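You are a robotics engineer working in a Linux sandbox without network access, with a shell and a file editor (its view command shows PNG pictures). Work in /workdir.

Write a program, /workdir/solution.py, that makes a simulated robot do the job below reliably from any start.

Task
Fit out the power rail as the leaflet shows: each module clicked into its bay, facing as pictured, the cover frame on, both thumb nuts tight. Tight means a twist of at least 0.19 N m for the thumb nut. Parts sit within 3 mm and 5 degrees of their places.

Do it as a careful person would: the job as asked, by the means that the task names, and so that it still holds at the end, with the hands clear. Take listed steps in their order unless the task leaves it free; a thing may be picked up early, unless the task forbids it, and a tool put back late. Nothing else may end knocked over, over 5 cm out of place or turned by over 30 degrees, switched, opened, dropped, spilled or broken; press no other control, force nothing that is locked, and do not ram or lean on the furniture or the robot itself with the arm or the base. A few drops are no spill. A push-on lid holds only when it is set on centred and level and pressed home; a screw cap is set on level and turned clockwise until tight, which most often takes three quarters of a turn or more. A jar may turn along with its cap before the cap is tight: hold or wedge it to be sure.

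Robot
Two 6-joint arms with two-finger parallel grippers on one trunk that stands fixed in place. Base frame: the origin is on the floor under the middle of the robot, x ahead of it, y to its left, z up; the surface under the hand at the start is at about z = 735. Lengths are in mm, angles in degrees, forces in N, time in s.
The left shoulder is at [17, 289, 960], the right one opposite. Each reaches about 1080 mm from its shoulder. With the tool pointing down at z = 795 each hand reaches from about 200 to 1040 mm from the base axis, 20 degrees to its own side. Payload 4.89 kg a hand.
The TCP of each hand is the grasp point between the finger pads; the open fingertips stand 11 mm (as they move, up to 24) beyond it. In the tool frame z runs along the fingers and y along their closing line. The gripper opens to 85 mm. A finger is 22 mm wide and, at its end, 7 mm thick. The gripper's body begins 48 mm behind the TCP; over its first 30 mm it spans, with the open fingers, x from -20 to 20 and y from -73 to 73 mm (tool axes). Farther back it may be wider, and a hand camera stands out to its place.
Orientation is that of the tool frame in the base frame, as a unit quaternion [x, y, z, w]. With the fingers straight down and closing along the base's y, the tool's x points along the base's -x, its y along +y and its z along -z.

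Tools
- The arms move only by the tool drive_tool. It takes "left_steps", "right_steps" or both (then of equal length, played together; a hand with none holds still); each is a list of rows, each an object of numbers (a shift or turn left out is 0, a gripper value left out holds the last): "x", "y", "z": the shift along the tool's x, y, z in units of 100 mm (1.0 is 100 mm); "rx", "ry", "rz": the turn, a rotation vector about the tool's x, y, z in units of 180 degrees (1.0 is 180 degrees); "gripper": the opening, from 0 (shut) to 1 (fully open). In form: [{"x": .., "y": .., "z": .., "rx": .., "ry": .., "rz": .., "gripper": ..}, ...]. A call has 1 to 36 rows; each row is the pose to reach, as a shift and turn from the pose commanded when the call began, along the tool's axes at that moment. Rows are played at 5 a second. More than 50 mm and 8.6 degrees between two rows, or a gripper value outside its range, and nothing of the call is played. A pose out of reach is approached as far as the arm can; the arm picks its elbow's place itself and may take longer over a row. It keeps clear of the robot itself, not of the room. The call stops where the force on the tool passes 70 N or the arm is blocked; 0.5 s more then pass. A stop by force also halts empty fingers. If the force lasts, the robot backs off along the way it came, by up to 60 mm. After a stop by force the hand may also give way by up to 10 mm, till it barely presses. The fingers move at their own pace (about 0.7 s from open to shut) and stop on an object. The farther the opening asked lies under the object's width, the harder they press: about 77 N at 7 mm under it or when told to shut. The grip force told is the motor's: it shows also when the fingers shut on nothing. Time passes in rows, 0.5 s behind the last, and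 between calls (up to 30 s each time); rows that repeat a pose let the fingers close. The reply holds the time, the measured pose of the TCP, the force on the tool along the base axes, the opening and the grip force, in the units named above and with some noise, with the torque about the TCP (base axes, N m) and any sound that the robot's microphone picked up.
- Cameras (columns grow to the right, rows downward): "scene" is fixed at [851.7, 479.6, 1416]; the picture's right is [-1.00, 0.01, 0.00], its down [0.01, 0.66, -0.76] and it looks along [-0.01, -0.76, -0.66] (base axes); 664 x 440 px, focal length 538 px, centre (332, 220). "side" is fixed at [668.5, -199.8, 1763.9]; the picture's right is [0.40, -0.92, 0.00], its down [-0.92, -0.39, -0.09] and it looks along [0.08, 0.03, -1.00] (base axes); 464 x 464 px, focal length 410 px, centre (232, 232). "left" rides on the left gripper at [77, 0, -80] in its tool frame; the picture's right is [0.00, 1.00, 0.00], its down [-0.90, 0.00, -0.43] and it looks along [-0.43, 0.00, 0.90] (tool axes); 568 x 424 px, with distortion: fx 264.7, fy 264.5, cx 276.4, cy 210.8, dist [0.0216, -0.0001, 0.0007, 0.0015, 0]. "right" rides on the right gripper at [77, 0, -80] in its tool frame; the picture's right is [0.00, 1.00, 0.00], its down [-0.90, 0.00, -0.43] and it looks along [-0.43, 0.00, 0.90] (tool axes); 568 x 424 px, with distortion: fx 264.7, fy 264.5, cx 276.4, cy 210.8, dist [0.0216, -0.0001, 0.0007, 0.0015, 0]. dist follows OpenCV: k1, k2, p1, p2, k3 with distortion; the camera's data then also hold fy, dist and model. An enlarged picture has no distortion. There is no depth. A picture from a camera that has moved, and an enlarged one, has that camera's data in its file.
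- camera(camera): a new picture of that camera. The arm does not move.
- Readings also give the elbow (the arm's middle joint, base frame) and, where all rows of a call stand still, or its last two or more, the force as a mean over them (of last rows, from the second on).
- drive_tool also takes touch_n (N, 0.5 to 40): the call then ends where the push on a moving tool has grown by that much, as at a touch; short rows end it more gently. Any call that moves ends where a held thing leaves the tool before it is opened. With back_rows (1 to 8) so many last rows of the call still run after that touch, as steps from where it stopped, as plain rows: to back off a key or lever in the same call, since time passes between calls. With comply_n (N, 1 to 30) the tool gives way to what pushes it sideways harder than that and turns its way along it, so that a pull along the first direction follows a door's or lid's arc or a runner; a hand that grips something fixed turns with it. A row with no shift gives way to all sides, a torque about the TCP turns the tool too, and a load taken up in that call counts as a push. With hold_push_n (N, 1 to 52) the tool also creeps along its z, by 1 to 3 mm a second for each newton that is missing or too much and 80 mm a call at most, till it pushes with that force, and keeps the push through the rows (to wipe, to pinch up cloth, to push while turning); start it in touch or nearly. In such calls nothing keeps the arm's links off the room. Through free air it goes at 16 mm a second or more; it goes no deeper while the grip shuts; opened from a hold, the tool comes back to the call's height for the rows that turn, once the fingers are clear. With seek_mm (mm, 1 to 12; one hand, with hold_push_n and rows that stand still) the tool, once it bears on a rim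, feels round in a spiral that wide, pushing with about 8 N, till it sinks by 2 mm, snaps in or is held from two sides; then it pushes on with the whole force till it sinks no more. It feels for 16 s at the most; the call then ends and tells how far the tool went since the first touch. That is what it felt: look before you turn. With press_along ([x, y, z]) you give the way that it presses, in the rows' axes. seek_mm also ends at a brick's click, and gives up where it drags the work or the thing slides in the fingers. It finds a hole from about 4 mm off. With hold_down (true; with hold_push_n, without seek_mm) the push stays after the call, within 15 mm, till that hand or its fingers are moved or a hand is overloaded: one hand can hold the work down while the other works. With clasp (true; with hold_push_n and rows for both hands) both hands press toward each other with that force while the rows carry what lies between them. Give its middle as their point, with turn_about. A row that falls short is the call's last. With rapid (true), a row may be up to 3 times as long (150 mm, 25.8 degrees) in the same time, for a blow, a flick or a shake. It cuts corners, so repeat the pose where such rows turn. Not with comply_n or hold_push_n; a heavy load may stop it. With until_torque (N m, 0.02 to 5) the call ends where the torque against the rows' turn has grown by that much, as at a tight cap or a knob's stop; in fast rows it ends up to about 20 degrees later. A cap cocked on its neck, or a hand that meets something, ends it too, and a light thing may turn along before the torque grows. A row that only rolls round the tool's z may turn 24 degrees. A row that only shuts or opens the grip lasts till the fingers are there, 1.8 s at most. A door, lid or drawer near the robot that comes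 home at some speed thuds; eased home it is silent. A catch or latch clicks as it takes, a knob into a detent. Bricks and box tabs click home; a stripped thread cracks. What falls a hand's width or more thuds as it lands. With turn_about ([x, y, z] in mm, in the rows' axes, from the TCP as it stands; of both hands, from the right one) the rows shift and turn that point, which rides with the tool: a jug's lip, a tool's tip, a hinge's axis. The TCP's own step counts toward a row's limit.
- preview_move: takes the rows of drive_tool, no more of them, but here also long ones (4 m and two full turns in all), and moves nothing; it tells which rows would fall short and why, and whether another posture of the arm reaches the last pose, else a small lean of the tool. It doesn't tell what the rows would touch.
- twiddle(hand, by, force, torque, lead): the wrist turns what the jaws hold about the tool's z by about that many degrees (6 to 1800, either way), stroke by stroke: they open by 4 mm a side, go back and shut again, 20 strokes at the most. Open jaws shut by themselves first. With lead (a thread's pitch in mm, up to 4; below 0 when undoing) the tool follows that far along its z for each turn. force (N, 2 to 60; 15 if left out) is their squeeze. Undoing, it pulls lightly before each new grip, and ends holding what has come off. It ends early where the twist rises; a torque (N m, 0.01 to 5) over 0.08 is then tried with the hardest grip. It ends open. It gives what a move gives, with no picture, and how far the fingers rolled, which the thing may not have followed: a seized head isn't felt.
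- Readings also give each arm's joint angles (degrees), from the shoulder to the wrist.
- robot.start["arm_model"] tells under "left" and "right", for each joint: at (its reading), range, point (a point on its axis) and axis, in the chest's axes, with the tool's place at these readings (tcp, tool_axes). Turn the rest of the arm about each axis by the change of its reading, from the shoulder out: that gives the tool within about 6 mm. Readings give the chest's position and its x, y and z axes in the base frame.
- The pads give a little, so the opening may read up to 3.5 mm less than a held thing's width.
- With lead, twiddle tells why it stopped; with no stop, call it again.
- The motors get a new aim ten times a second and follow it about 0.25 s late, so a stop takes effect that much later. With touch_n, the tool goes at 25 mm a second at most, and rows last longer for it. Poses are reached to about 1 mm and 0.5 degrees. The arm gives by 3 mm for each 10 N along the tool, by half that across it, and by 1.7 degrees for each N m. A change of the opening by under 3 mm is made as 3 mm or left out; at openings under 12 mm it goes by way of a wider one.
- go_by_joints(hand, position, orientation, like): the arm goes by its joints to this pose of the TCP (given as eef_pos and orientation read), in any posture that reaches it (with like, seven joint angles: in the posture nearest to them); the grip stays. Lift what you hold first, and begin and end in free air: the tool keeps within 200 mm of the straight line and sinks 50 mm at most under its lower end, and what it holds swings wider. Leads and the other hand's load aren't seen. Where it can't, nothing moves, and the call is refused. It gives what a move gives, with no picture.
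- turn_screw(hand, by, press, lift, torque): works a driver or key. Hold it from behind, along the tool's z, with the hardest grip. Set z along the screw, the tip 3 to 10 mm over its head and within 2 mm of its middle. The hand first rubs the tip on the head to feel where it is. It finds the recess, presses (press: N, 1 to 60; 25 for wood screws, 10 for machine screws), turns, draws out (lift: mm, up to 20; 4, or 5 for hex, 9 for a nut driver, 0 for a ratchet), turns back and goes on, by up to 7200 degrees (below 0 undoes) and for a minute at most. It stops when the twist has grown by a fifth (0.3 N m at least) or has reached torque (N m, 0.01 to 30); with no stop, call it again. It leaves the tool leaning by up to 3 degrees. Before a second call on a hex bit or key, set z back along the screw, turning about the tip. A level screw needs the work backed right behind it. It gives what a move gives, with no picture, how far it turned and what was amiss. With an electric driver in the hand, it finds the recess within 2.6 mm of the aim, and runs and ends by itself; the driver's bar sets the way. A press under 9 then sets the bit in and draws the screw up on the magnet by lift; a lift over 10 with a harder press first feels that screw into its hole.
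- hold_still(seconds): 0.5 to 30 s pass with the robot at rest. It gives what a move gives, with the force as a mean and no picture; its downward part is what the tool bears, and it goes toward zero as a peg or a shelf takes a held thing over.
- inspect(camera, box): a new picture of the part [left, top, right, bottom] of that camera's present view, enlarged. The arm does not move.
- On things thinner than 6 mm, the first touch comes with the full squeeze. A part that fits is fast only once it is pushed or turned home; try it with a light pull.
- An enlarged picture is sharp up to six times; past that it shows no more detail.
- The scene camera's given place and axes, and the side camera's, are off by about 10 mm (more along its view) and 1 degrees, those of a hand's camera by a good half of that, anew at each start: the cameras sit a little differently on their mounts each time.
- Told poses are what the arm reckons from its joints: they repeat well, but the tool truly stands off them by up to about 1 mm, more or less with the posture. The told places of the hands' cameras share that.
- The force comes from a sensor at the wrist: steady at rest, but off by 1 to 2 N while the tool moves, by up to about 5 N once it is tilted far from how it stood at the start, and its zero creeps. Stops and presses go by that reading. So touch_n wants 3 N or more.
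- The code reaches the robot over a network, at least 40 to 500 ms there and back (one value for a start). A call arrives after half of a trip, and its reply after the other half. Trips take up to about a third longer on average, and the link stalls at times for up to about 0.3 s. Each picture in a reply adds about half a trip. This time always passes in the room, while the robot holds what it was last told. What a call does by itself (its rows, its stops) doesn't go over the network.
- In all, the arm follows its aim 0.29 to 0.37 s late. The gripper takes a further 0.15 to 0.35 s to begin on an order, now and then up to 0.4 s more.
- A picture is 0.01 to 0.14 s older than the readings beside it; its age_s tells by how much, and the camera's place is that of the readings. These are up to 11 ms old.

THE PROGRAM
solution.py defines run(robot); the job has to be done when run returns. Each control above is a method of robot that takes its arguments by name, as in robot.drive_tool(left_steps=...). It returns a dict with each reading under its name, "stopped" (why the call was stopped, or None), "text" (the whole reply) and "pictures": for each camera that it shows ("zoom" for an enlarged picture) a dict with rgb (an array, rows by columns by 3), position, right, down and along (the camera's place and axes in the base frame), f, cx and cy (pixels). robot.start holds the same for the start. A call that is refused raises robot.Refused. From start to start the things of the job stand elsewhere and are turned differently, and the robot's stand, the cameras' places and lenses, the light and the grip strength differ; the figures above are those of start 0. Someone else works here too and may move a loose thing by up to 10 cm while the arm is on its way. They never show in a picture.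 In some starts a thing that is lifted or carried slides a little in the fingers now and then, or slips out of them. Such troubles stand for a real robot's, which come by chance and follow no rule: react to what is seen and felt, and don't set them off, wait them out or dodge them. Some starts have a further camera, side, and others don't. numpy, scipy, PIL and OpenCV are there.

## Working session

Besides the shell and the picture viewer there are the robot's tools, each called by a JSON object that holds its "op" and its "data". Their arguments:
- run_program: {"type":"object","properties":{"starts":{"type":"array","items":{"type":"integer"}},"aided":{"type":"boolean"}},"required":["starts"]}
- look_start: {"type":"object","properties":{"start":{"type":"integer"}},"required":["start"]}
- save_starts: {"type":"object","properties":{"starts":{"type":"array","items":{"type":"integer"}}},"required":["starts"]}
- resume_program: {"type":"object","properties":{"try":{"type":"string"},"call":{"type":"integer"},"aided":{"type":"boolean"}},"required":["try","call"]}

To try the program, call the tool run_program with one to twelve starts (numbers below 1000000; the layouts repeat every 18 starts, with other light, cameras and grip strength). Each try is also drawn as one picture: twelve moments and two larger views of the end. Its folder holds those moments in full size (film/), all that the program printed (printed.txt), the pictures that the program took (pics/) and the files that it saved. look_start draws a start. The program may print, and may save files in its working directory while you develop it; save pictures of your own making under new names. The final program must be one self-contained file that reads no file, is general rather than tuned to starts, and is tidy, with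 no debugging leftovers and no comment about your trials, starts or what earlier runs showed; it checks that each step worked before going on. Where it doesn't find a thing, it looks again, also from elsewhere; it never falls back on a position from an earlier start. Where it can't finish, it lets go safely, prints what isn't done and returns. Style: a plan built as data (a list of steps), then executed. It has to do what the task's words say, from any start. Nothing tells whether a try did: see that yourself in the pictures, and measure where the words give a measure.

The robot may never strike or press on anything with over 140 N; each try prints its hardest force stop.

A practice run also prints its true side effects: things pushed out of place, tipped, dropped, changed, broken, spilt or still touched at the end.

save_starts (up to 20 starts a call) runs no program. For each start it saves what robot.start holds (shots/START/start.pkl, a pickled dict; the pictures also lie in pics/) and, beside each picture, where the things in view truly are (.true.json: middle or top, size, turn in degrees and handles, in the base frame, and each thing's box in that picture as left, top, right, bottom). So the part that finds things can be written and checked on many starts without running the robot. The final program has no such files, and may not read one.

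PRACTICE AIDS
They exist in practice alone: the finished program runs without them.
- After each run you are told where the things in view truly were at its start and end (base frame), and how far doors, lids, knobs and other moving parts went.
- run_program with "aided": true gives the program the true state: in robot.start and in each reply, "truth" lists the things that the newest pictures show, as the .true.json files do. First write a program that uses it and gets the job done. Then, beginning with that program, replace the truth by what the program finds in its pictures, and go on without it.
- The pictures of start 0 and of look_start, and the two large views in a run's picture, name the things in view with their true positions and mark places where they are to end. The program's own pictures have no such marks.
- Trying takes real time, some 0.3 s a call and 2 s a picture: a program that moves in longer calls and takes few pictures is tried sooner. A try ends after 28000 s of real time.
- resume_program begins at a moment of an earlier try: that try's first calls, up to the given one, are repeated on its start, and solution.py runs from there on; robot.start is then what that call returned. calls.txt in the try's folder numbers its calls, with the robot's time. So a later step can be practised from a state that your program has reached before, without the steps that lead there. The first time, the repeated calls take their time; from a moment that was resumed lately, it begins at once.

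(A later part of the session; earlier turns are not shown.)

```bash
cd /workdir && cat src/d_arm.py src/e_cell.py
```

```text
# ---------------------------------------------------------------- the arms

UPPER_ARM, FOREARM, SIDESTEP, WRIST, TOOL = 425.0, 392.2, 133.3, 100.0, 242.0
JOINT_RANGE = np.array([(-165, 165), (-90, 108), (10, 160), (-60, 268), (12, 165), (-171, 171)])
FOREARM_BOXES = np.array([box(60, 60, 60), box(45, 42, (0, FOREARM)), box(45, 68, (FOREARM - 105, FOREARM + 45))])
KNUCKLE_BOX = box((-62, 60), 48, 48)
WRIST_BOX = box(46, 46, (-62, 90))
HAND_BOXES = np.array([box(40, 44, (-160, -93)), box((-59, -28), 21, (-124, -80)), box((36, 108), 28, (-134, -62))])
DOWN = pose(ry=180)


@functools.lru_cache(maxsize=None)
def finger_boxes(opening):
    tip, half = fingertip(opening), opening / 2
    parts = ((11, 0, 7.5, 38, 0), (9, 0, 13.5, 42, 6), (18, -2, 34, 62, 40))
    fingers = [box(x, (s * (half + inner), s * (half + outer)), (tip - start, tip - end))
               for x, inner, outer, start, end in parts for s in (-1, 1)]
    return np.array([*fingers, box(20, 64 + opening / 8, (-92, -46))])


class Hand:
    """One arm with its gripper and camera: its model, its latest readings and its moves."""

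    def __init__(self, name, link):
        self.name, self.link = name, link
        self.side = 1 if name == "right" else -1
        start = link.robot.start
        self.base = np.add(start["chest position"], start["arm_model"][name]["point"][0])
        self.mount = inv(self.tool) @ told_camera(start["pictures"][name])
        self.mount_error = np.eye(4)
        self.calibrated = False
        self.held, self.hold, self.span = None, np.eye(4), 0.0

    def read(self, what):
        return np.array(self.link.readings[f"{self.name}_{what}"], float)

    @property
    def tool(self):
        return pose(*self.read("eef_pos"), *Rotation.from_quat(self.read("orientation")).as_rotvec(degrees=True))

    @property
    def width(self):
        return round(float(self.read("grip_width")))

    @property
    def joints(self):
        return np.delete(self.read("joint angles"), 2)

    @property
    def load(self):
        return self.tool @ self.hold @ self.held.shape.solids if self.held else ()

    def solve(self, tool):
        """The joint angles for a pose of the tool, elbow up; None if it is out of reach."""
        x, z = tool[:3, 0], tool[:3, 2]
        wrist = tool[:3, 3] - TOOL * z - self.base
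        radius = math.hypot(*wrist[:2])
        if radius < 2 * SIDESTEP:
            return None
        heading = math.atan2(wrist[1], wrist[0]) - self.side * math.asin(SIDESTEP / radius)
        out = np.array([math.cos(heading), math.sin(heading), 0])
        sideways = np.array([-out[1], out[0], 0])
        slope = math.atan2(z @ out, -z[2])
        knuckle = math.cos(slope) * out + math.sin(slope) * UP
        ahead, above = (wrist - WRIST * knuckle) @ out, wrist[2] - WRIST * knuckle[2]
        bend = (ahead ** 2 + above ** 2 - UPPER_ARM ** 2 - FOREARM ** 2) / (2 * UPPER_ARM * FOREARM)
        if abs(bend) > 1:
            return None
        elbow = math.acos(bend)
        shoulder = math.atan2(ahead, above) - math.atan2(FOREARM * math.sin(elbow), UPPER_ARM + FOREARM * bend)
        roll = math.atan2(knuckle @ tool[:3, 1], -knuckle @ x)
        joints = np.degrees([self.side * heading, shoulder, elbow, shoulder + elbow + slope,
                             math.acos(self.side * z @ sideways), self.side * roll])
        return joints if ((joints > JOINT_RANGE[:, 0]) & (joints < JOINT_RANGE[:, 1])).all() else None

    def links(self, joints):
        """The poses of the forearm, the wrist's two joints and the tool."""
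        swing, shoulder, elbow, pitch, lean, roll = joints
        upper = pose(*self.base, rz=self.side * swing) @ pose(ry=shoulder)
        fore = upper @ pose(z=UPPER_ARM, ry=elbow)
        knuckle = fore @ pose(y=self.side * SIDESTEP, z=FOREARM, ry=-pitch)
        wrist = knuckle @ pose(x=WRIST, rx=self.side * (90 - lean)) @ DOWN
        return fore, knuckle, wrist, wrist @ pose(z=TOOL, rz=self.side * roll)

    def boxes(self, joints, opening, load=None):
        """Boxes round the arm, the hand and the solids that it carries (given in the tool's axes)."""
        fore, knuckle, wrist, tool = self.links(joints)
        arm = [*fore @ FOREARM_BOXES, knuckle @ KNUCKLE_BOX, wrist @ WRIST_BOX]
        carried = () if load is None else tool @ load
        return np.array([*arm, *(tool @ HAND_BOXES), *(tool @ finger_boxes(opening)), *carried])

    def drive(self, poses, opening=None, **options):
        """Play the poses as rows, in as few calls as may be; gives the last reply."""
        poses = list(poses)
        while True:
            back = inv(self.tool)
            rows = []
            while poses and len(rows) < 36 and norm(turn_of(back @ poses[0])) < 170:
                step = back @ poses.pop(0)
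                rows.append(row(step[:3, 3], turn_of(step), opening))
            reply = self.play(rows, **options)
            if not poses or reply["stopped"]:
                return reply

    def play(self, rows, **options):
        reply = self.link.call("drive_tool", **{f"{self.name}_steps": rows}, **options)
        if self.held and "left the tool" in str(reply["stopped"]):
            self.link.call("hold_still", seconds=1)
            raise Retry(f"the {self.held.kind} part has slipped in the fingers")
        return reply

    def straight(self, goal, pace=30.0, opening=None, **options):
        """Move on a straight line, `pace` mm a row."""
        start = self.tool
        count = int(max(np.divide(apart(start, goal), (pace, 6)))) + 1
        return self.drive([between(start, goal, min(1, i / count)) for i in range(1, count + 3)], opening, **options)

    def settle(self, goal, within=0.4):
        for _ in range(3):
            distance, angle = apart(self.tool, goal)
            if distance < within and angle < within / 2:
                break
            self.straight(goal)

    def grip(self, opening):
        """Shut or open the fingers; gives the opening that they reach."""
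        self.play([row(opening=opening)] * 4)
        return float(self.read("grip_width"))

    def is_gripping(self):
        return abs(self.width - self.span) <= 4

    def roll(self, angle, pace, lead=0.0, **options):
        """Turn about the tool's z, `pace` degrees a row, and follow a thread's lead."""
        angles = np.linspace(0, angle, math.ceil(abs(angle) / pace) + 1)[1:]
        return self.play([row((0, 0, lead * a / 360), (0, 0, a)) for a in (*angles, angle)], **options)

    def press(self, force, **options):
        """Push straight down with a force, then ease off so that the arm is no longer sprung."""
        down = (-self.tool[2, :3]).tolist()
        self.play([row()] * 12, hold_push_n=force, press_along=down, **options)
        self.play([row()] * 7, hold_push_n=4, press_along=down)

    def rise(self):
        """Lift the fingers and what they hold over everything on the desk."""
        for _ in range(2):
            tool = self.tool
            goal = above(tool, np.array([*tool @ finger_boxes(self.width), *self.load]))
            if goal[2, 3] > tool[2, 3] + 3 and self.straight(goal, pace=20)["stopped"]:
                raise Retry(f"the {self.name} hand was stopped as it rose")

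    def look(self, at=None, zoom=2.0):
        """A picture from the hand's camera; enlarged round a point, if one is given."""
        if at is None:
            return View(self.link.call("camera", camera=self.name)["pictures"][self.name], self)
        whole = self.link.robot.start["pictures"][self.name]
        size = np.array(whole["rgb"].shape[1::-1])
        ray = carry(inv(self.tool @ self.mount @ self.mount_error), at)
        middle = whole["f"] * ray[:2] / ray[2] + (whole["cx"], whole["cy"])
        corner = np.clip(middle - size / zoom / 2, 0, size - size / zoom)
        frame = [int(v) for v in (*corner, *(corner + size / zoom))]
        return View(self.link.call("inspect", camera=self.name, box=frame)["pictures"]["zoom"], self)


def along_pads(tool):
    """The steepest way up along the faces of the finger pads."""
    return unit(UP - tool[2, 1] * tool[:3, 1])


def above(tool, boxes):
    """The tool's pose raised along its pads' faces till the boxes are over everything on the desk."""
    way = along_pads(tool)
    return shifted(tool, way / way[2] * (CRUISE + 2 - lowest(boxes)))


def row(shift=(0, 0, 0), turn=(0, 0, 0), opening=None):
    values = dict(zip(("x", "y", "z", "rx", "ry", "rz"), (*np.divide(shift, 100), *np.divide(turn, 180))))
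    if opening is not None:
        values["gripper"] = min(1.0, opening / 85)
    return {key: float(value) for key, value in values.items()}


class Link:
    """Calls the robot and keeps its latest readings."""

    def __init__(self, robot):
        self.robot, self.readings = robot, robot.start
        self.clicks = 0

    def call(self, control, **arguments):
        try:
            reply = getattr(self.robot, control)(**arguments)
        except self.robot.Refused as refusal:
            raise Retry(f"{control} was refused: {refusal}") from refusal
        if "left_eef_pos" in reply:
            self.readings = reply
        self.clicks += "snap" in str(reply.get("heard"))
        return reply


# ---------------------------------------------------------------- the work cell

class Thing:
    def __init__(self, kind, place):
        self.kind, self.shape, self.place = kind, SHAPES[kind], place

    @property
    def solids(self):
        return self.place @ self.shape.solids

    @property
    def middle(self):
        return self.place[:3, 3]


class Cell:
    """What is known of the desk and the things on it, and how the arms get about among them."""

    def __init__(self, robot):
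        self.link = Link(robot)
        self.hands = [Hand(name, self.link) for name in ("right", "left")]
        self.main = self.hands[0]
        self.desk = self.mat = self.rail = None
        self.loose = []
        self.fitted = []
        self.rail_home = None
        self.headings = itertools.cycle((0, -90, 90, 160, -40))

    def other(self, hand):
        return self.hands[hand is self.hands[0]]

    def things(self):
        """Everything that lies on the desk, with the fitted parts where the rail now has them."""
        for thing, seat in zip(self.fitted, SEATS):
            thing.place = self.rail.place @ seat.pose
        held = [hand.held for hand in self.hands]
        return [thing for thing in (self.mat, *self.loose, *self.built()) if thing and thing not in held]

    def built(self):
        """The rail and the parts fitted to it."""
        return [self.rail, *self.fitted]

    def screens(self, *without):
        """The solids of the things that may stand in the way of a look."""
        solids = [thing.solids for thing in self.things() if thing not in (self.mat, *without)]
        return np.concatenate([np.empty((0, 4, 4)), *solids])

    def obstacles(self, *without):
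        return np.concatenate([self.desk @ FURNITURE, self.screens(*without), *([self.mat.solids] if self.mat else [])])

    def route(self, hand, goal, opening):
        """Joint angles along a way to the goal that stays over everything on the desk; None if there is none."""
        other = self.other(hand)
        room = np.array([*self.obstacles(), self.desk @ CLUTTER, *other.boxes(other.joints, other.width)])
        load = hand.hold @ hand.held.shape.solids if hand.held else None

        def gap(joints):
            return clearance(hand.boxes(joints, opening, load), room)

        start = hand.joints
        margin = min(12, gap(start) - 1.5, gap(goal) - 1.5)
        detours = [[]] + [[np.array([swing, 30, 90, 120, 90, end[5]]) for end in (start, goal)] for swing in (12, 30)]
        for detour, lift in itertools.product(detours, (0, 2, 4, 7, 11, 16)):
            corners = np.array([start, *detour, goal])
            lengths = np.r_[0, np.cumsum(abs(np.diff(corners, axis=0)) @ (1, 1, 0.5, 0.3, 0.3, 0.2) + 0.1)]
            marks = np.linspace(0, lengths[-1], int(lengths[-1]) + 12)
            path = np.column_stack([np.interp(marks, lengths, column) for column in corners.T])
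            path -= np.outer(lift * np.sin(marks / lengths[-1] * np.pi).clip(0) ** 0.7, (0, 1, 0, 1, 0, 0))
            if all(gap(joints) > margin for joints in path[1:-1]):
                return path
        return None

    def travel(self, hand, goal, opening=None):
        """Bring the tool to a pose above the things on the desk."""
        joints = hand.solve(goal)
        path = None if joints is None else self.route(hand, joints, max(hand.width, round(opening or 0)))
        if path is None:
            raise Retry(f"there is no free way for the {hand.name} hand")
        poses = [hand.links(joints)[-1] for joints in path]
        steps = [max(np.divide(apart(a, b), (38, 7.5))) for a, b in zip(poses, poses[1:])]
        marks = np.r_[0, np.cumsum(steps)]
        rows = np.linspace(0, marks[-1], int(marks[-1]) + 2)[1:]
        between = np.column_stack([np.interp(rows, marks, column) for column in path.T])
        reply = hand.drive([hand.links(joints)[-1] for joints in between] + [goal] * 2, opening)
        if reply["stopped"]:
            raise Retry(f"the {hand.name} hand was stopped on its way: {reply['stopped']}")

    def park(self, hand):
        for x, y in ((420, 330), (360, 260), (330, 160)):
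            goal = pose(x, -hand.side * y, 1060) @ DOWN
            if clearance(hand.boxes(hand.solve(goal), 85), self.obstacles()) > 15:
                return None if apart(hand.tool, goal)[0] < 20 else self.travel(hand, goal, 85)
        raise Retry(f"there is no room to park the {hand.name} hand")

    def take_over(self, hand):
        """Make room for one hand by parking the other."""
        self.park(self.other(hand))

    def aim(self, hand, point, distance, heading=None, slant=25.0):
        """Bring the camera to look at a point, if it can from about that distance, heading and slant."""
        room = np.array([*self.obstacles(), self.desk @ CLUTTER])
        radial = math.degrees(math.atan2(*(point - hand.base)[1::-1]))
        leans = [(0, 0)] + [(radial + by, lean) for by in (0, -45, -90, 45, 180) for lean in (12, 24, 36)]
        choices = []
        for yaw, (toward, lean), far in itertools.product(range(0, 360, 20), leans, (1, 1.3, 1.7)):
            camera = pose(rz=toward) @ pose(ry=-lean) @ pose(rz=yaw - toward) @ DOWN @ hand.mount
            sight = camera[:3, 2]
            camera[:3, 3] = point - far * distance * sight
            tool = camera @ inv(hand.mount)
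            joints = hand.solve(tool)
            if joints is not None:
                cost = abs(math.degrees(math.acos(min(1, -sight[2]))) - slant) / 6 + lean / 15 + 5 * (far - 1)
                cost += strain(joints) + abs(joints - hand.joints).max() / 90
                if heading is not None:
                    cost += abs((math.degrees(math.atan2(sight[1], sight[0])) - heading + 180) % 360 - 180) / 8
                choices.append((cost, joints, tool))
        for _, joints, tool in sorted(choices, key=first):
            if clearance(hand.boxes(joints, 85), room) > 14 and self.route(hand, joints, 85) is not None:
                return self.travel(hand, tool, None if hand.held else 85)
        raise Retry(f"the {hand.name} camera can't be brought to look at {np.round(point)}")

    def nearest(self, thing):
        """The hand that has the best view of a thing."""
        return min((hand for hand in self.hands if hand.calibrated),
                   key=lambda hand: max(900, norm(thing.middle - hand.base)) - 80 * (hand is self.main))

    def at(self, x, y, z=TABLE):
        return carry(self.desk, (x, y, z))


def strain(joints):
    """A cost for postures near the ends of the arm's reach."""
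    return max(0.0, 32 - joints[2]) / 8 + max(0.0, abs(joints[5]) - 150) / 20
```

```bash
cd /workdir && cat src/h_job.py
```

```text
# ---------------------------------------------------------------- handling

STROKE = 270  # how far the wrist turns a nut at a time
TIGHT = 0.28  # N m: safely over the 0.19 that is asked


def take(cell, thing, hand, grasp):
    """Grip a thing, after a last look at it from above."""
    cell.take_over(hand)
    cell.travel(hand, hover(thing.shape, thing.place, grasp), grasp.width + PLAY)
    track(cell, hand.look(), thing)
    hand.straight(hover(thing.shape, thing.place, grasp))
    if hand.straight(thing.place @ grasp.pose, touch_n=10)["stopped"]:
        raise Retry(f"the fingers met something on their way down to the {thing.kind} part")
    hand.settle(thing.place @ grasp.pose)
    if abs(hand.grip(0) - grasp.width) > 3.5:
        raise Retry(f"the fingers didn't close on the {thing.kind} part")
    hand.held, hand.hold, hand.span = thing, inv(grasp.pose), grasp.width


def release(hand):
    thing, hand.held = hand.held, None
    thing.place = hand.tool @ hand.hold
    hand.grip(hand.span + PLAY)
    hand.rise()


def check_hold(hand):
    """See whether the held part has slid down between the fingers, and how far; gives the picture."""
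    tool, view = hand.tool, hand.look()
    place, up = tool @ hand.hold, along_pads(tool)
    pads = from_axes(np.cross(tool[:3, 1], up), up, carry(tool, (0, 0, 14)))
    guesses = [shifted(place, -slide * up) for slide in (0, 4, 8, 12)]
    seen, share = best_fit([view], hand.held.shape, guesses, (0.3, 0.1, 2, 0.1, 0.3, 0.1), 2.5, (), pads, start=0.1)
    if share < 0.35 or not hand.is_gripping():
        raise Retry(f"the {hand.held.kind} part isn't in the fingers as it should be")
    if share > 0.6 and apart(seen, place)[0] > 2:
        hand.hold = inv(tool) @ seen
    return view


def over(hand, place):
    """Where the tool waits with the held part over a place."""
    return hover(hand.held.shape, place, Grasp(inv(hand.hold), hand.span, 0))


def bring(cell, hand, place):
    """Carry the held part to over a place."""
    hand.rise()
    check_hold(hand)
    cell.travel(hand, over(hand, place))


def set_down(cell, hand, place):
    bring(cell, hand, place)
    check_hold(hand)
    hand.straight(over(hand, place))
    hand.straight(shifted(place, -7 * UP) @ inv(hand.hold), pace=4, touch_n=4)
    if (hand.tool @ hand.hold)[2, 3] > place[2, 3] + 13:
        raise Retry(f"something is under the {hand.held.kind} part")
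    release(hand)


def set_aside(cell, thing, keep_clear=(), depth=0):
    """Move a part to a free place, first moving others that hem it in or lie there."""
    leg = best_leg(cell, thing, free_places(cell, thing, keep_clear))
    if leg.hand:
        zone = footprint(thing.shape, leg.goal, 20)
        crowd = in_the_way(cell, zone, thing)
    else:
        zone = footprint(thing.shape, thing.place, 70)
        crowd = sorted(in_the_way(cell, zone, thing), key=lambda other: norm(other.middle - thing.middle))
    if leg.hand and not crowd:
        take(cell, thing, leg.hand, leg.grasp)
        set_down(cell, leg.hand, leg.goal)
    elif crowd and depth < 2:
        examine(cell, crowd[0])
        set_aside(cell, crowd[0], [*keep_clear, *zone], depth + 1)
    else:
        raise Retry(f"the {thing.kind} part can't be taken where it lies")


def fetch(cell, seat):
    """Bring a part over its seat, by way of a free place if one grip won't do.

    Gives the hand that holds it, and its pose in the rail's axes once it is in."""
    if stud_strain(cell, cell.rail.place) > 2.5:
        draw_rail_near(cell)
    goals = [(0, cell.rail.place @ seat.pose @ pose(rz=360 * i / seat.turns)) for i in range(seat.turns)]
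    parts = [thing for thing in cell.loose if thing.kind == seat.kind]
    if not parts:
        raise Retry(f"no {seat.kind} part is in sight")
    thing = min(parts, key=lambda part: apart(part.place, goals[0][1])[0])
    for tolerated in (3, 5, 7, 9, 12, 12):
        if examine(cell, thing):
            leg = best_leg(cell, thing, goals)
            if leg.cost < tolerated:
                take(cell, thing, leg.hand, leg.grasp)
                bring(cell, leg.hand, leg.goal)
                return leg.hand, inv(cell.rail.place) @ leg.goal
        set_aside(cell, thing)
    raise Retry(f"no grip on the {seat.kind} part suits its seat")


def lower_in(cell, seat):
    """Fetch a part and lower it past its seat's rim, feeling for the opening if need be; gives the hand."""
    hand, seated = fetch(cell, seat)
    for reach in (2.5, 3.5, 5):
        track(cell, check_hold(hand), cell.rail)
        place = cell.rail.place @ seated
        goal = place @ inv(hand.hold)
        close = shifted(goal, (seat.rim + 5) * UP)
        hand.straight(shifted(goal, (CRUISE + 2 - lowest(place @ hand.held.shape.solids)) * UP))
        if not hand.straight(close, touch_n=6)["stopped"]:
            hand.settle(close, 0.15)
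            hand.straight(shifted(goal, -1.5 * UP), pace=2.5, touch_n=4)
        for options in ({}, {"seek_mm": reach}):
            hand.press(seat.force, **options)
            if hand.tool[2, 3] - goal[2, 3] < seat.past:
                return hand
        hand.rise()
    raise Retry(f"the {seat.kind} part won't go into its place")


def leave_in_seat(cell, hand, look):
    """Let go of a part in its seat, and see that it sits there."""
    thing, number = hand.held, len(cell.fitted)
    release(hand)
    cell.loose.remove(thing)
    note_next_seat(cell, [look()])
    if len(cell.fitted) == number:
        raise Retry(f"the {thing.kind} part isn't seen down in its place")


def screw_down(cell, number):
    """Run a nut down its stud, stroke by stroke, and tighten it."""
    hand, head = cell.main, 25
    middle = (cell.rail.place @ SEATS[number].pose)[:3, 3] + (fingertip(head) - 0.5) * UP

    def at_stroke_start():
        joints = hand.solve(pose(*middle) @ DOWN)
        if joints is None:
            raise Retry("the stud is out of reach")
        return hand.links([*joints[:5], -hand.side * STROKE / 2])[-1]

    def see_nut():
        seen = sighting(cell, [hand.look()], number)
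        if seen is None:
            cell.fitted.pop()
            raise Retry("the nut isn't seen on its stud")
        return seen

    def feel_middle():
        """The fingers draw the tool to the nut's middle along their closing line."""
        across = hand.tool[:2, 1]
        middle[:2] += across * (across @ (hand.tool[:2, 3] - middle[:2]))

    def go_back():
        hand.grip(head + PLAY)
        hand.roll(-STROKE / 2 - hand.side * hand.joints[5], 22)
        hand.settle(at_stroke_start())

    cell.take_over(hand)
    cell.travel(hand, shifted(at_stroke_start(), 25 * UP), head + PLAY)
    middle[:2] += (cell.rail.place[:3, :3] @ see_nut()[:3, 3])[:2]
    hand.straight(shifted(at_stroke_start(), 25 * UP))
    if hand.straight(at_stroke_start(), touch_n=8)["stopped"]:
        raise Retry("the fingers met something on their way down to the nut")
    hand.settle(at_stroke_start())
    for _ in range(16):
        hand.grip(head - 1.5)
        feel_middle()
        stop = hand.roll(STROKE, 11, PITCH, until_torque=0.1)["stopped"]
        if not stop:
            feel_middle()
        go_back()
        if "torque" in str(stop):
            if tighten(hand):
                break
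            go_back()
    else:
        raise Retry("the nut turns without getting tight")
    hand.grip(head + PLAY)
    hand.rise()
    if see_nut()[2, 3] > 2.5:
        raise Retry("the nut is tight but not down on the frame")


def tighten(hand):
    """Turn a nut on in small steps with the hardest grip; tells whether its twist came up to the mark."""
    hand.grip(0)
    slack = hand.read("moment")[2]
    for _ in range(25):
        hand.roll(3, 3)
        if hand.read("moment")[2] - slack > TIGHT:
            return True
    return False


def move_rail(cell, goals):
    """Lift the rail just off the board and put it down at the best of the goals."""
    lane = swept(cell.rail.place, goals[0][1])
    for thing in in_the_way(cell, lane, None):
        examine(cell, thing)
        set_aside(cell, thing, lane)
    leg = best_leg(cell, cell.rail, goals)
    if not leg.hand:
        raise Retry("the rail can't be gripped")
    hand, goal = leg.hand, leg.goal @ leg.grasp.pose
    take(cell, cell.rail, hand, leg.grasp)
    lifted = shifted(hand.tool, 3 * UP)
    hand.straight(shifted(lifted, 5 * UP), pace=3)
    hand.settle(lifted, 1)
    if hand.straight(shifted(goal, 3 * UP), pace=4, touch_n=20)["stopped"]:
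        raise Retry("the rail met something on its way")
    hand.straight(shifted(goal, -7 * UP), pace=2, touch_n=14)
    release(hand)
    cell.rail.place = on_board(cell.rail.place)
    look_at_rail(cell)


def let_go(cell, hand):
    """Leave a hand empty and over everything, with what it held put down."""
    if hand.held in cell.loose and hand.is_gripping():
        with contextlib.suppress(Retry):
            hand.rise()
            grasp, room = Grasp(inv(hand.hold), hand.span, 0), cell.obstacles()
            for _, place in sorted(free_places(cell, hand.held, ()), key=first):
                if effort(hand, hand.held.shape, place, grasp, room) < math.inf:
                    cell.travel(hand, over(hand, place))
                    break
    if hand.held in cell.loose and not hand.is_gripping():
        hand.held = None
    if hand.held:
        hand.straight(shifted(hand.tool, (TABLE - 5 - lowest(hand.load)) * UP), pace=4, touch_n=5)
        release(hand)
    elif hand.read("grip_force") > 5:
        hand.grip(hand.width + PLAY)
    hand.rise()


# ---------------------------------------------------------------- the steps

def get_bearings(cell):
    find_desk(cell)
    cell.take_over(cell.main)
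    find_rail(cell)
    views = calibrate(cell, cell.main)
    face_rail(cell, views + survey(cell))
    cell.rail_home = cell.rail.place
    with contextlib.suppress(Retry):
        spare = cell.other(cell.main)
        cell.take_over(spare)
        calibrate(cell, spare)


def draw_rail_near(cell):
    place = working_place(cell)
    if max(apart(place, cell.rail.place)) > 1:
        move_rail(cell, [(0, place)])


def fit_module(cell, number):
    if len(cell.fitted) == number:
        clicks = cell.link.clicks
        hand = lower_in(cell, SEATS[number])
        hand.press(52)
        if cell.link.clicks == clicks:
            release(hand)
            raise Retry("no click was heard")
        leave_in_seat(cell, hand, hand.look)


def fit_frame(cell, number):
    if len(cell.fitted) == number:
        leave_in_seat(cell, lower_in(cell, SEATS[number]), lambda: look_at_rail(cell))


def fit_nut(cell, number):
    if len(cell.fitted) == number:
        hand = lower_in(cell, SEATS[number])
        leave_in_seat(cell, hand, hand.look)
    screw_down(cell, number)


def put_rail_back(cell):
    if apart(cell.rail.place, cell.rail_home)[0] > 15:
        move_rail(cell, [(12 * share, between(cell.rail_home, cell.rail.place, share)) for share in (0, 0.2, 0.4, 0.6)])


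def stand_clear(cell):
    for hand in cell.hands:
        cell.park(hand)


PLAN = [
    ("find the rail and the parts", get_bearings),
    ("bring the rail within reach", draw_rail_near),
    ("click in the red switch module", fit_module, 0),
    ("click in the first white outlet module", fit_module, 1),
    ("click in the second white outlet module", fit_module, 2),
    ("click in the blue charger module", fit_module, 3),
    ("click in the yellow network module", fit_module, 4),
    ("click in the green video module", fit_module, 5),
    ("put on the cover frame", fit_frame, 6),
    ("tighten the first thumb nut", fit_nut, 7),
    ("tighten the second thumb nut", fit_nut, 8),
    ("put the rail back", put_rail_back),
    ("take the hands away", stand_clear),
]


def attempt(cell, name, step, *arguments):
    """Do one step; after a mishap let go, look over the desk and try again.  Tells whether it was done."""
    for tries in range(8):
        try:
            if tries:
                for hand in cell.hands:
                    let_go(cell, hand)
                if cell.rail_home is not None:
                    survey(cell)
            step(cell, *arguments)
            return True
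        except Retry as mishap:
            print(f"{name}: {mishap}")
    return False


def run(robot):
    cell = Cell(robot)
    for done, step in enumerate(PLAN):
        if not attempt(cell, *step):
            for hand in cell.hands:
                with contextlib.suppress(Retry):
                    let_go(cell, hand)
            print("Not done:", "; ".join(map(first, PLAN[done:])))
            return
    print("The power rail is fitted out.")
```

```bash
cd /workdir && cat src/c_vision.py src/g_plan.py
```

```text
# ---------------------------------------------------------------- vision

def told_camera(picture):
    along = unit(np.asarray(picture["along"], float))
    return from_axes(unit(np.cross(picture["down"], along)), along, picture["position"])


class View:
    """A picture freed of lens distortion, with its camera and the parts of the hand that block it."""

    def __init__(self, picture, hand=None):
        self.hand = hand
        self.told = told_camera(picture)
        if hand:
            self.told[:3, 3] += hand.tool[:3, 3] - (self.told @ inv(hand.mount))[:3, 3]
        self.blinds = hand.tool @ grown(finger_boxes(hand.width), 0.5) if hand else ()
        self.lens = np.array([[picture["f"], 0, picture["cx"] - 0.5],
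                              [0, picture.get("fy", picture["f"]), picture["cy"] - 0.5], [0, 0, 1]])
        image, self.border = np.asarray(picture["rgb"], np.float32), 4
        if picture.get("dist") is not None:
            maps = cv2.initUndistortRectifyMap(self.lens, np.asarray(picture["dist"], float), None, self.lens,
                                               image.shape[1::-1], cv2.CV_32FC1)
            image = cv2.remap(image, *maps, cv2.INTER_CUBIC, borderMode=cv2.BORDER_REPLICATE)
            self.border += max(0, -maps[0].min())
        self.image = cv2.GaussianBlur(image, (0, 0), 0.7)
        self.noise = 0.5 + float(np.percentile(norm(self.image[:, 2:] - self.image[:, :-2], axis=2), 35))

    @property
    def camera(self):
        return self.told @ self.hand.mount_error if self.hand else self.told

    def project(self, points):
        rays = carry(inv(self.camera), points) @ self.lens.T
        return rays[..., :2] / np.maximum(rays[..., 2:], 1e-3)

    def sees(self, points, boxes=()):
        pixels = self.project(points)
        seen = ((pixels > self.border) & (pixels < np.array(self.image.shape[1::-1]) - 1 - self.border)).all(1)
        boxes = np.array([*self.blinds, *boxes])
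        if len(boxes) and seen.any():
            seen[seen] = ~hidden(points[seen], self.camera[:3, 3], boxes)
        return seen

    def sample(self, pixels):
        return cv2.remap(self.image, np.float32(np.atleast_3d(pixels.T).T), None, cv2.INTER_LINEAR,
                         borderMode=cv2.BORDER_REPLICATE)

    def colours(self, points):
        return self.sample(self.project(points)).reshape(-1, 3)

    def facing(self, edges, boxes):
        """Those of the edge points that should show in this picture."""
        sight = unit(self.camera[:3, 3] - edges[:, 0])
        front = np.einsum("nkj,nj->nk", edges[:, 2:4], sight)
        shows = (front.max(1) > 0) & ((front.min(1) <= 0) | (edges[:, 4, 0] == 0))
        across = unit(np.cross(sight, edges[:, 1]))
        outward = np.sign(np.einsum("nkj,nj->n", edges[:, 2:4], across))
        edges = edges.copy()
        edges[:, 0] += across * (outward * edges[:, 4, 1])[:, None]
        edges = edges[shows & (abs((sight * edges[:, 1]).sum(1)) < 0.95)]
        return edges[self.sees(edges[:, 0], boxes)]

    def find_edges(self, edges, reach):
        """For each edge point: the way across it, how far along that the picture has it, and a pixel's size."""
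        rays = edges[:, 0] - self.camera[:3, 3]
        across = unit(np.cross(rays, edges[:, 1]))
        pixel = norm(rays, axis=1) / self.lens[0, 0]
        middle = self.project(edges[:, 0])
        step = self.project(edges[:, 0] + across * pixel[:, None]) - middle
        along = unit(self.project(edges[:, 0] + edges[:, 1]) - middle)
        width = max(2.0, reach / np.median(pixel))
        offsets = np.arange(-int(2 * width) - 3, int(2 * width) + 4) / 2
        line = middle[:, None] + offsets[:, None] * step[:, None]
        before, here, after = (self.sample(line + side * along[:, None]) for side in (-1.5, 0, 1.5))
        profile = (before + here + after) / 3
        rise = profile[:, 4:] - profile[:, :-4]
        slope = norm(rise, axis=2) * (rise.sum(2) * edges[:, 4, 2:] <= 0)
        askew = norm(after - before, axis=2)[:, 3:-3]
        left, peak, right = slope[:, :-2], slope[:, 1:-1], slope[:, 2:]
        valid = (peak >= left) & (peak > right) & (peak > 2 * self.noise) & (peak > askew)
        merit = valid * np.sqrt(peak) * np.exp(-(offsets[3:-3] / width) ** 2)
        best = np.arange(len(edges)), merit.argmax(1)
        nudge = (right - left)[best] / (4 * (2 * peak - left - right)[best] + 1e-6)
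        return across, np.where(valid[best], (offsets[3:-3][best[1]] + nudge) * pixel, np.nan), pixel

    def flatten(self, grid, boxes):
        """The picture laid on a level grid, and which of its cells are in sight."""
        coarse = grid[::4, ::4]
        seen = self.sees(coarse.reshape(-1, 3), boxes).reshape(coarse.shape[:2]).astype(np.uint8)
        seen = cv2.resize(cv2.erode(seen, np.ones((3, 3))), grid.shape[1::-1], interpolation=cv2.INTER_NEAREST)
        return cv2.GaussianBlur(self.sample(self.project(grid)), (0, 0), 0.7), seen

    def edge_field(self, grid, boxes):
        """Direction and strength of the picture's edges on a level grid, as doubled-angle complex numbers."""
        flat, seen = self.flatten(grid, boxes)
        slope = cv2.Sobel(flat, cv2.CV_32F, 1, 0, scale=0.25) + 1j * cv2.Sobel(flat, cv2.CV_32F, 0, 1, scale=0.25)
        field = (slope * slope).sum(2)
        return seen * field / (abs(field) + (3 * self.noise) ** 2)


def level_grid(origin, area, step, margin=0):
    xs, ys = (np.arange(low - margin * step, high + margin * step, step) for low, high in area)
    return carry(origin, np.stack([*np.meshgrid(xs, ys), np.zeros((len(ys), len(xs)))], axis=2))


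def peaks(scores):
    """The cells of the highest local maxima, the best first."""
    cells = map(tuple, np.argwhere(scores == cv2.dilate(scores, np.ones((9, 9)))))
    return sorted(cells, key=lambda cell: -scores[cell])[:20]


def scan(views, outline, origin, area, step, yaws, others=(), blur=0.7):
    """Level poses at the origin's height where the views show the outline, as (score, pose), the best first."""
    margin = int(norm(outline[:, 0, :2], axis=1).max() / step) + 2
    inner = (slice(margin, -margin),) * 2
    grid = level_grid(origin, area, step, margin)
    field = sum(view.edge_field(grid, others) for view in views) / len(views)
    parts = [cv2.GaussianBlur(np.float32(part), (0, 0), blur) for part in (field.real, field.imag)]
    scores = []
    for yaw in yaws:
        turned = placed(pose(rz=yaw), outline)
        cells = tuple(np.rint(turned[:, 0, 1::-1] / step).astype(int).T + margin)
        kernel = np.zeros((2 * margin + 1,) * 2, complex)
        np.add.at(kernel, cells, -(turned[:, 1, 0] + 1j * turned[:, 1, 1]) ** 2 / len(outline))
        scores.append(sum(cv2.filter2D(p, -1, np.float32(k)) for p, k in zip(parts, (kernel.real, kernel.imag)))[inner])
    best, which = np.max(scores, axis=0), np.argmax(scores, axis=0)
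    return [(best[cell], pose(*grid[inner][cell], rz=yaw_of(origin) + yaws[which[cell]])) for cell in peaks(best)]


def yellowness(colours):
    warm = colours[..., :2].min(-1)
    return (warm - colours[..., 2]) / (warm + 12)


def brass_spots(view, origin, area, others):
    """Places at the origin's height where a nut-sized patch is more yellow than all round it, as (score, pose)."""
    grid = level_grid(origin, area, 2.0)
    flat, seen = view.flatten(grid, others)
    middle = cv2.GaussianBlur(yellowness(flat), (0, 0), 2.5)
    scores = seen * (middle - cv2.morphologyEx(middle, cv2.MORPH_OPEN, np.ones((19, 19))))
    return [(scores[cell], pose(*grid[cell])) for cell in peaks(scores)]


def fit(views, shape, place, slack, reach, others=(), joint=None, hand=None):
    """Move a model's pose till its edges lie on those of the pictures; gives the pose and the share that match.

    `slack` is how far it may be off along and about the axes of the pose `joint`, or else along the base's axes and
    about its middle.  With a hand, the mount of that hand's camera is corrected too."""
    slack = np.array([*slack, *([4, 4, 4, 0.6, 0.6, 0.6] if hand else [])], float)
    gone = np.zeros(len(slack))
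    share = 0.0
    for width in np.geomspace(reach, 1.0, 3 + int(reach / 1.5)).tolist() + [1.0]:
        pivot = pose(*place[:3, 3]) if joint is None else joint
        boxes = [*others, *(place @ grown(shape.solids, -0.8))]
        rows, misses, sizes = [], [], []
        for view in views:
            shown = view.facing(placed(place, shape.edges), boxes)
            if len(shown):
                across, miss, pixel = view.find_edges(shown, width)
                row = levers(pivot, shown[:, 0], across)
                if hand:
                    row = np.hstack([row, -levers(view.camera, shown[:, 0], across) * (view.hand is hand)])
                rows.append(row), misses.append(miss), sizes.append(pixel)
        if sum(map(len, rows)) < 12:
            return place, 0.0
        rows, misses, sizes = map(np.concatenate, (rows, misses, sizes))
        found = ~np.isnan(misses)
        spread = np.hypot(sizes, 0.5)
        share = np.mean(found & (abs(np.nan_to_num(misses)) < spread))
        rows, misses, spread = rows[found], misses[found], spread[found]
        change = np.zeros(len(slack))
        for _ in range(6):
            weight = 1 / (spread ** 2 * (1 + ((misses - rows @ change) / (0.4 * np.maximum(spread, width))) ** 2) ** 2)
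            normal = (rows.T * weight) @ rows + np.diag(slack ** -2)
            change = np.linalg.solve(normal, (rows.T * weight) @ misses - gone / slack ** 2)
        gone += change
        place = pivot @ pose(*change[:6]) @ inv(pivot) @ place
        if hand:
            hand.mount_error = hand.mount_error @ pose(*change[6:])
    return place, share


def best_fit(views, shape, guesses, *how, start=0.03):
    """The best of the fits from several guesses; the first guess is given a little start."""
    fits = [fit(views, shape, guess, *how) for guess in guesses]
    return fits[np.argmax([share + start * (i == 0) for i, (_, share) in enumerate(fits)])]


def levers(pivot, points, ways):
    """How far the points move along their ways for each mm and degree that they move along and about a pose."""
    moments = np.radians(np.cross(points - pivot[:3, 3], ways))
    return np.hstack([ways @ pivot[:3, :3], moments @ pivot[:3, :3]])


# ---------------------------------------------------------------- choosing grasps and places

PLAY = 12
Leg = namedtuple("Leg", "cost hand grasp goal")


def hover(shape, place, grasp):
    """Where the tool waits over a grasp.  The rail is never lifted that high, so only the fingers count for it."""
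    tool = place @ grasp.pose
    load = () if shape is RAIL else place @ shape.solids
    return above(tool, np.array([*tool @ finger_boxes(round(grasp.width)), *load]))


def effort(hand, shape, place, grasp, room):
    """What it costs to come down to a grasp and to leave again; infinite if the arm can't or would touch something."""
    tool = place @ grasp.pose
    if tool[2, 2] > -0.45 or abs(tool[2, 1]) > 0.36 or hand.solve(tool) is None:
        return math.inf
    top = hover(shape, place, grasp)
    path = [hand.solve(between(tool, top, share)) for share in (0, 0.3, 0.65, 1)]
    if any(joints is None for joints in path):
        return math.inf
    width = round(grasp.width)
    gap = clearance(hand.boxes(path[0], width), room, 5)
    room = np.concatenate([room, place @ shape.solids])
    for joints in path:
        if gap < 1.3:
            break
        gap = clearance(hand.boxes(joints, width + PLAY), room, gap)
    lean = math.degrees(math.acos(min(1, -tool[2, 2])))
    return math.inf if gap < 1.3 else grasp.cost + max(map(strain, path)) + lean / 20 + (5 - gap) / 10


def best_leg(cell, thing, goals):
    """The cheapest way to take a thing as it lies and put it at one of the goals, given as (cost, pose)."""
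    room = cell.obstacles(thing) if thing is not cell.rail else cell.obstacles(*cell.built())
    picks = [Leg(effort(hand, thing.shape, thing.place, grasp, room) + 1.5 * (hand is not cell.main), hand, grasp, None)
             for hand in cell.hands if hand.calibrated for grasp in thing.shape.grasps]
    picks.sort(key=first)
    best = Leg(math.inf, None, None, None)
    for cost, goal in sorted(goals, key=first):
        for pick in itertools.takewhile(lambda pick: cost + pick.cost < best.cost, picks):
            total = cost + pick.cost + effort(pick.hand, thing.shape, goal, pick.grasp, room)
            if total < best.cost:
                best = Leg(total, pick.hand, pick.grasp, goal)
    return best


def footprint(shape, place, margin):
    """An upright box round a thing that lies flat."""
    length, width = (abs(shape.solids[:, :2, :]).sum(2).max(0) + margin)
    return np.array([pose(*place[:2, 3], rz=yaw_of(place)) @ box(length, width, (TABLE + 1, CRUISE))])


def support(cell, shape, place):
    """The height of the desk or the board under a thing, if it would lie wholly on one of them."""
    def corners(axes):
        return carry(inv(axes) @ footprint(shape, place, 8)[0], np.column_stack([oblong(2, 2), [0] * 4]))[:, :2]

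    if (abs(corners(cell.mat.place)) < (170, 260)).all():
        return BOARD
    if (corners(cell.desk) > 12).all() and clearance(footprint(shape, place, 12), cell.mat.solids) > 0:
        return TABLE
    return None


def in_the_way(cell, zone, but):
    return [thing for thing in cell.loose if thing is not but and clearance(zone, thing.solids, 1) < 0]


def is_handy(cell, place):
    """Whether the main hand can stand plumb over a place with ease."""
    joints = cell.main.solve(pose(*place[:2, 3], BOARD + 30, rz=90) @ DOWN)
    return (joints is not None and 40 < joints[2] < 110
            and clearance(cell.main.boxes(joints, 60), cell.desk @ FURNITURE[1:4]) > 15)


def free_places(cell, thing, keep_clear):
    """Places within easy reach to set a part down, as (cost, pose); best of all upright."""
    fixed = np.array([*cell.desk @ FURNITURE[1:], *cell.screens(*cell.loose), *keep_clear])
    spots = []
    for x, y in itertools.product(range(50, 400, 12), range(150, 700, 20)):
        place = cell.desk @ pose(x, y, rz=90)
        zone = footprint(thing.shape, place, 22)
        if clearance(zone, fixed, 1) > 0 and is_handy(cell, place):
            place[2, 3] = support(cell, thing.shape, place) or 0
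            if place[2, 3]:
                crowding = 5 * len(in_the_way(cell, zone, thing))
                spots.append((crowding + norm(place[:3, 3] - thing.middle) / 200, place))
    chosen = []
    for cost, place in sorted(spots, key=first):
        if len(chosen) < 10 and all(apart(place, other)[0] > 45 for _, other in chosen):
            chosen.append((cost, place))
    if thing.kind == "frame":
        stances = [(0, turn) for turn in either_way(pose())]
    else:
        faces = [(0, pose()), (18, pose(rx=180))] + [(9, pose(ry=90) @ pose(rz=spin)) for spin in (0, 90, 180, 270)]
        stances = [(cost + (turn % 90) / 200, pose(rz=turn) @ face)
                   for cost, face in faces for turn in range(0, 360, 30)]
    return [(cost + extra, place @ shifted(stance, -lowest(stance @ thing.shape.solids) * UP))
            for cost, place in chosen for extra, stance in stances]


def swept(start, end):
    """The room that the rail needs on its way from one place to another."""
    return np.concatenate([footprint(RAIL, between(start, end, share), margin)
                           for share, margin in ((0.2, 6), (0.6, 8), (1, 16))])


def stud_strain(cell, place):
    """What it costs the main hand to stand plumb over both studs of a rail at that place."""
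    postures = [cell.main.solve(pose(*carry(place, (stud, 0, 90))) @ DOWN) for stud in STUDS]
    return math.inf if any(joints is None for joints in postures) else sum(map(strain, postures))


def working_place(cell):
    """The place for the rail near its own from which the main hand can work on all of it."""
    choices = []
    for x, y, turn in itertools.product(range(-110, 1, 5), range(-60, 61, 15), range(-12, 13, 3)):
        place = shifted(cell.rail.place @ pose(rz=turn), cell.desk[:3, :3] @ (x, y, 0))
        cost = stud_strain(cell, place)
        if cost < 1.25 and support(cell, RAIL, place) == BOARD:
            crowd = in_the_way(cell, swept(cell.rail.place, place), None)
            cost += math.hypot(x, y) / 25 + abs(turn) / 10
            choices.append((cost + sum(12 if thing.kind == "frame" else 1.5 for thing in crowd), place))
    if not choices:
        raise Retry("the rail can't be brought within reach")
    return min(choices, key=first)[1]
```

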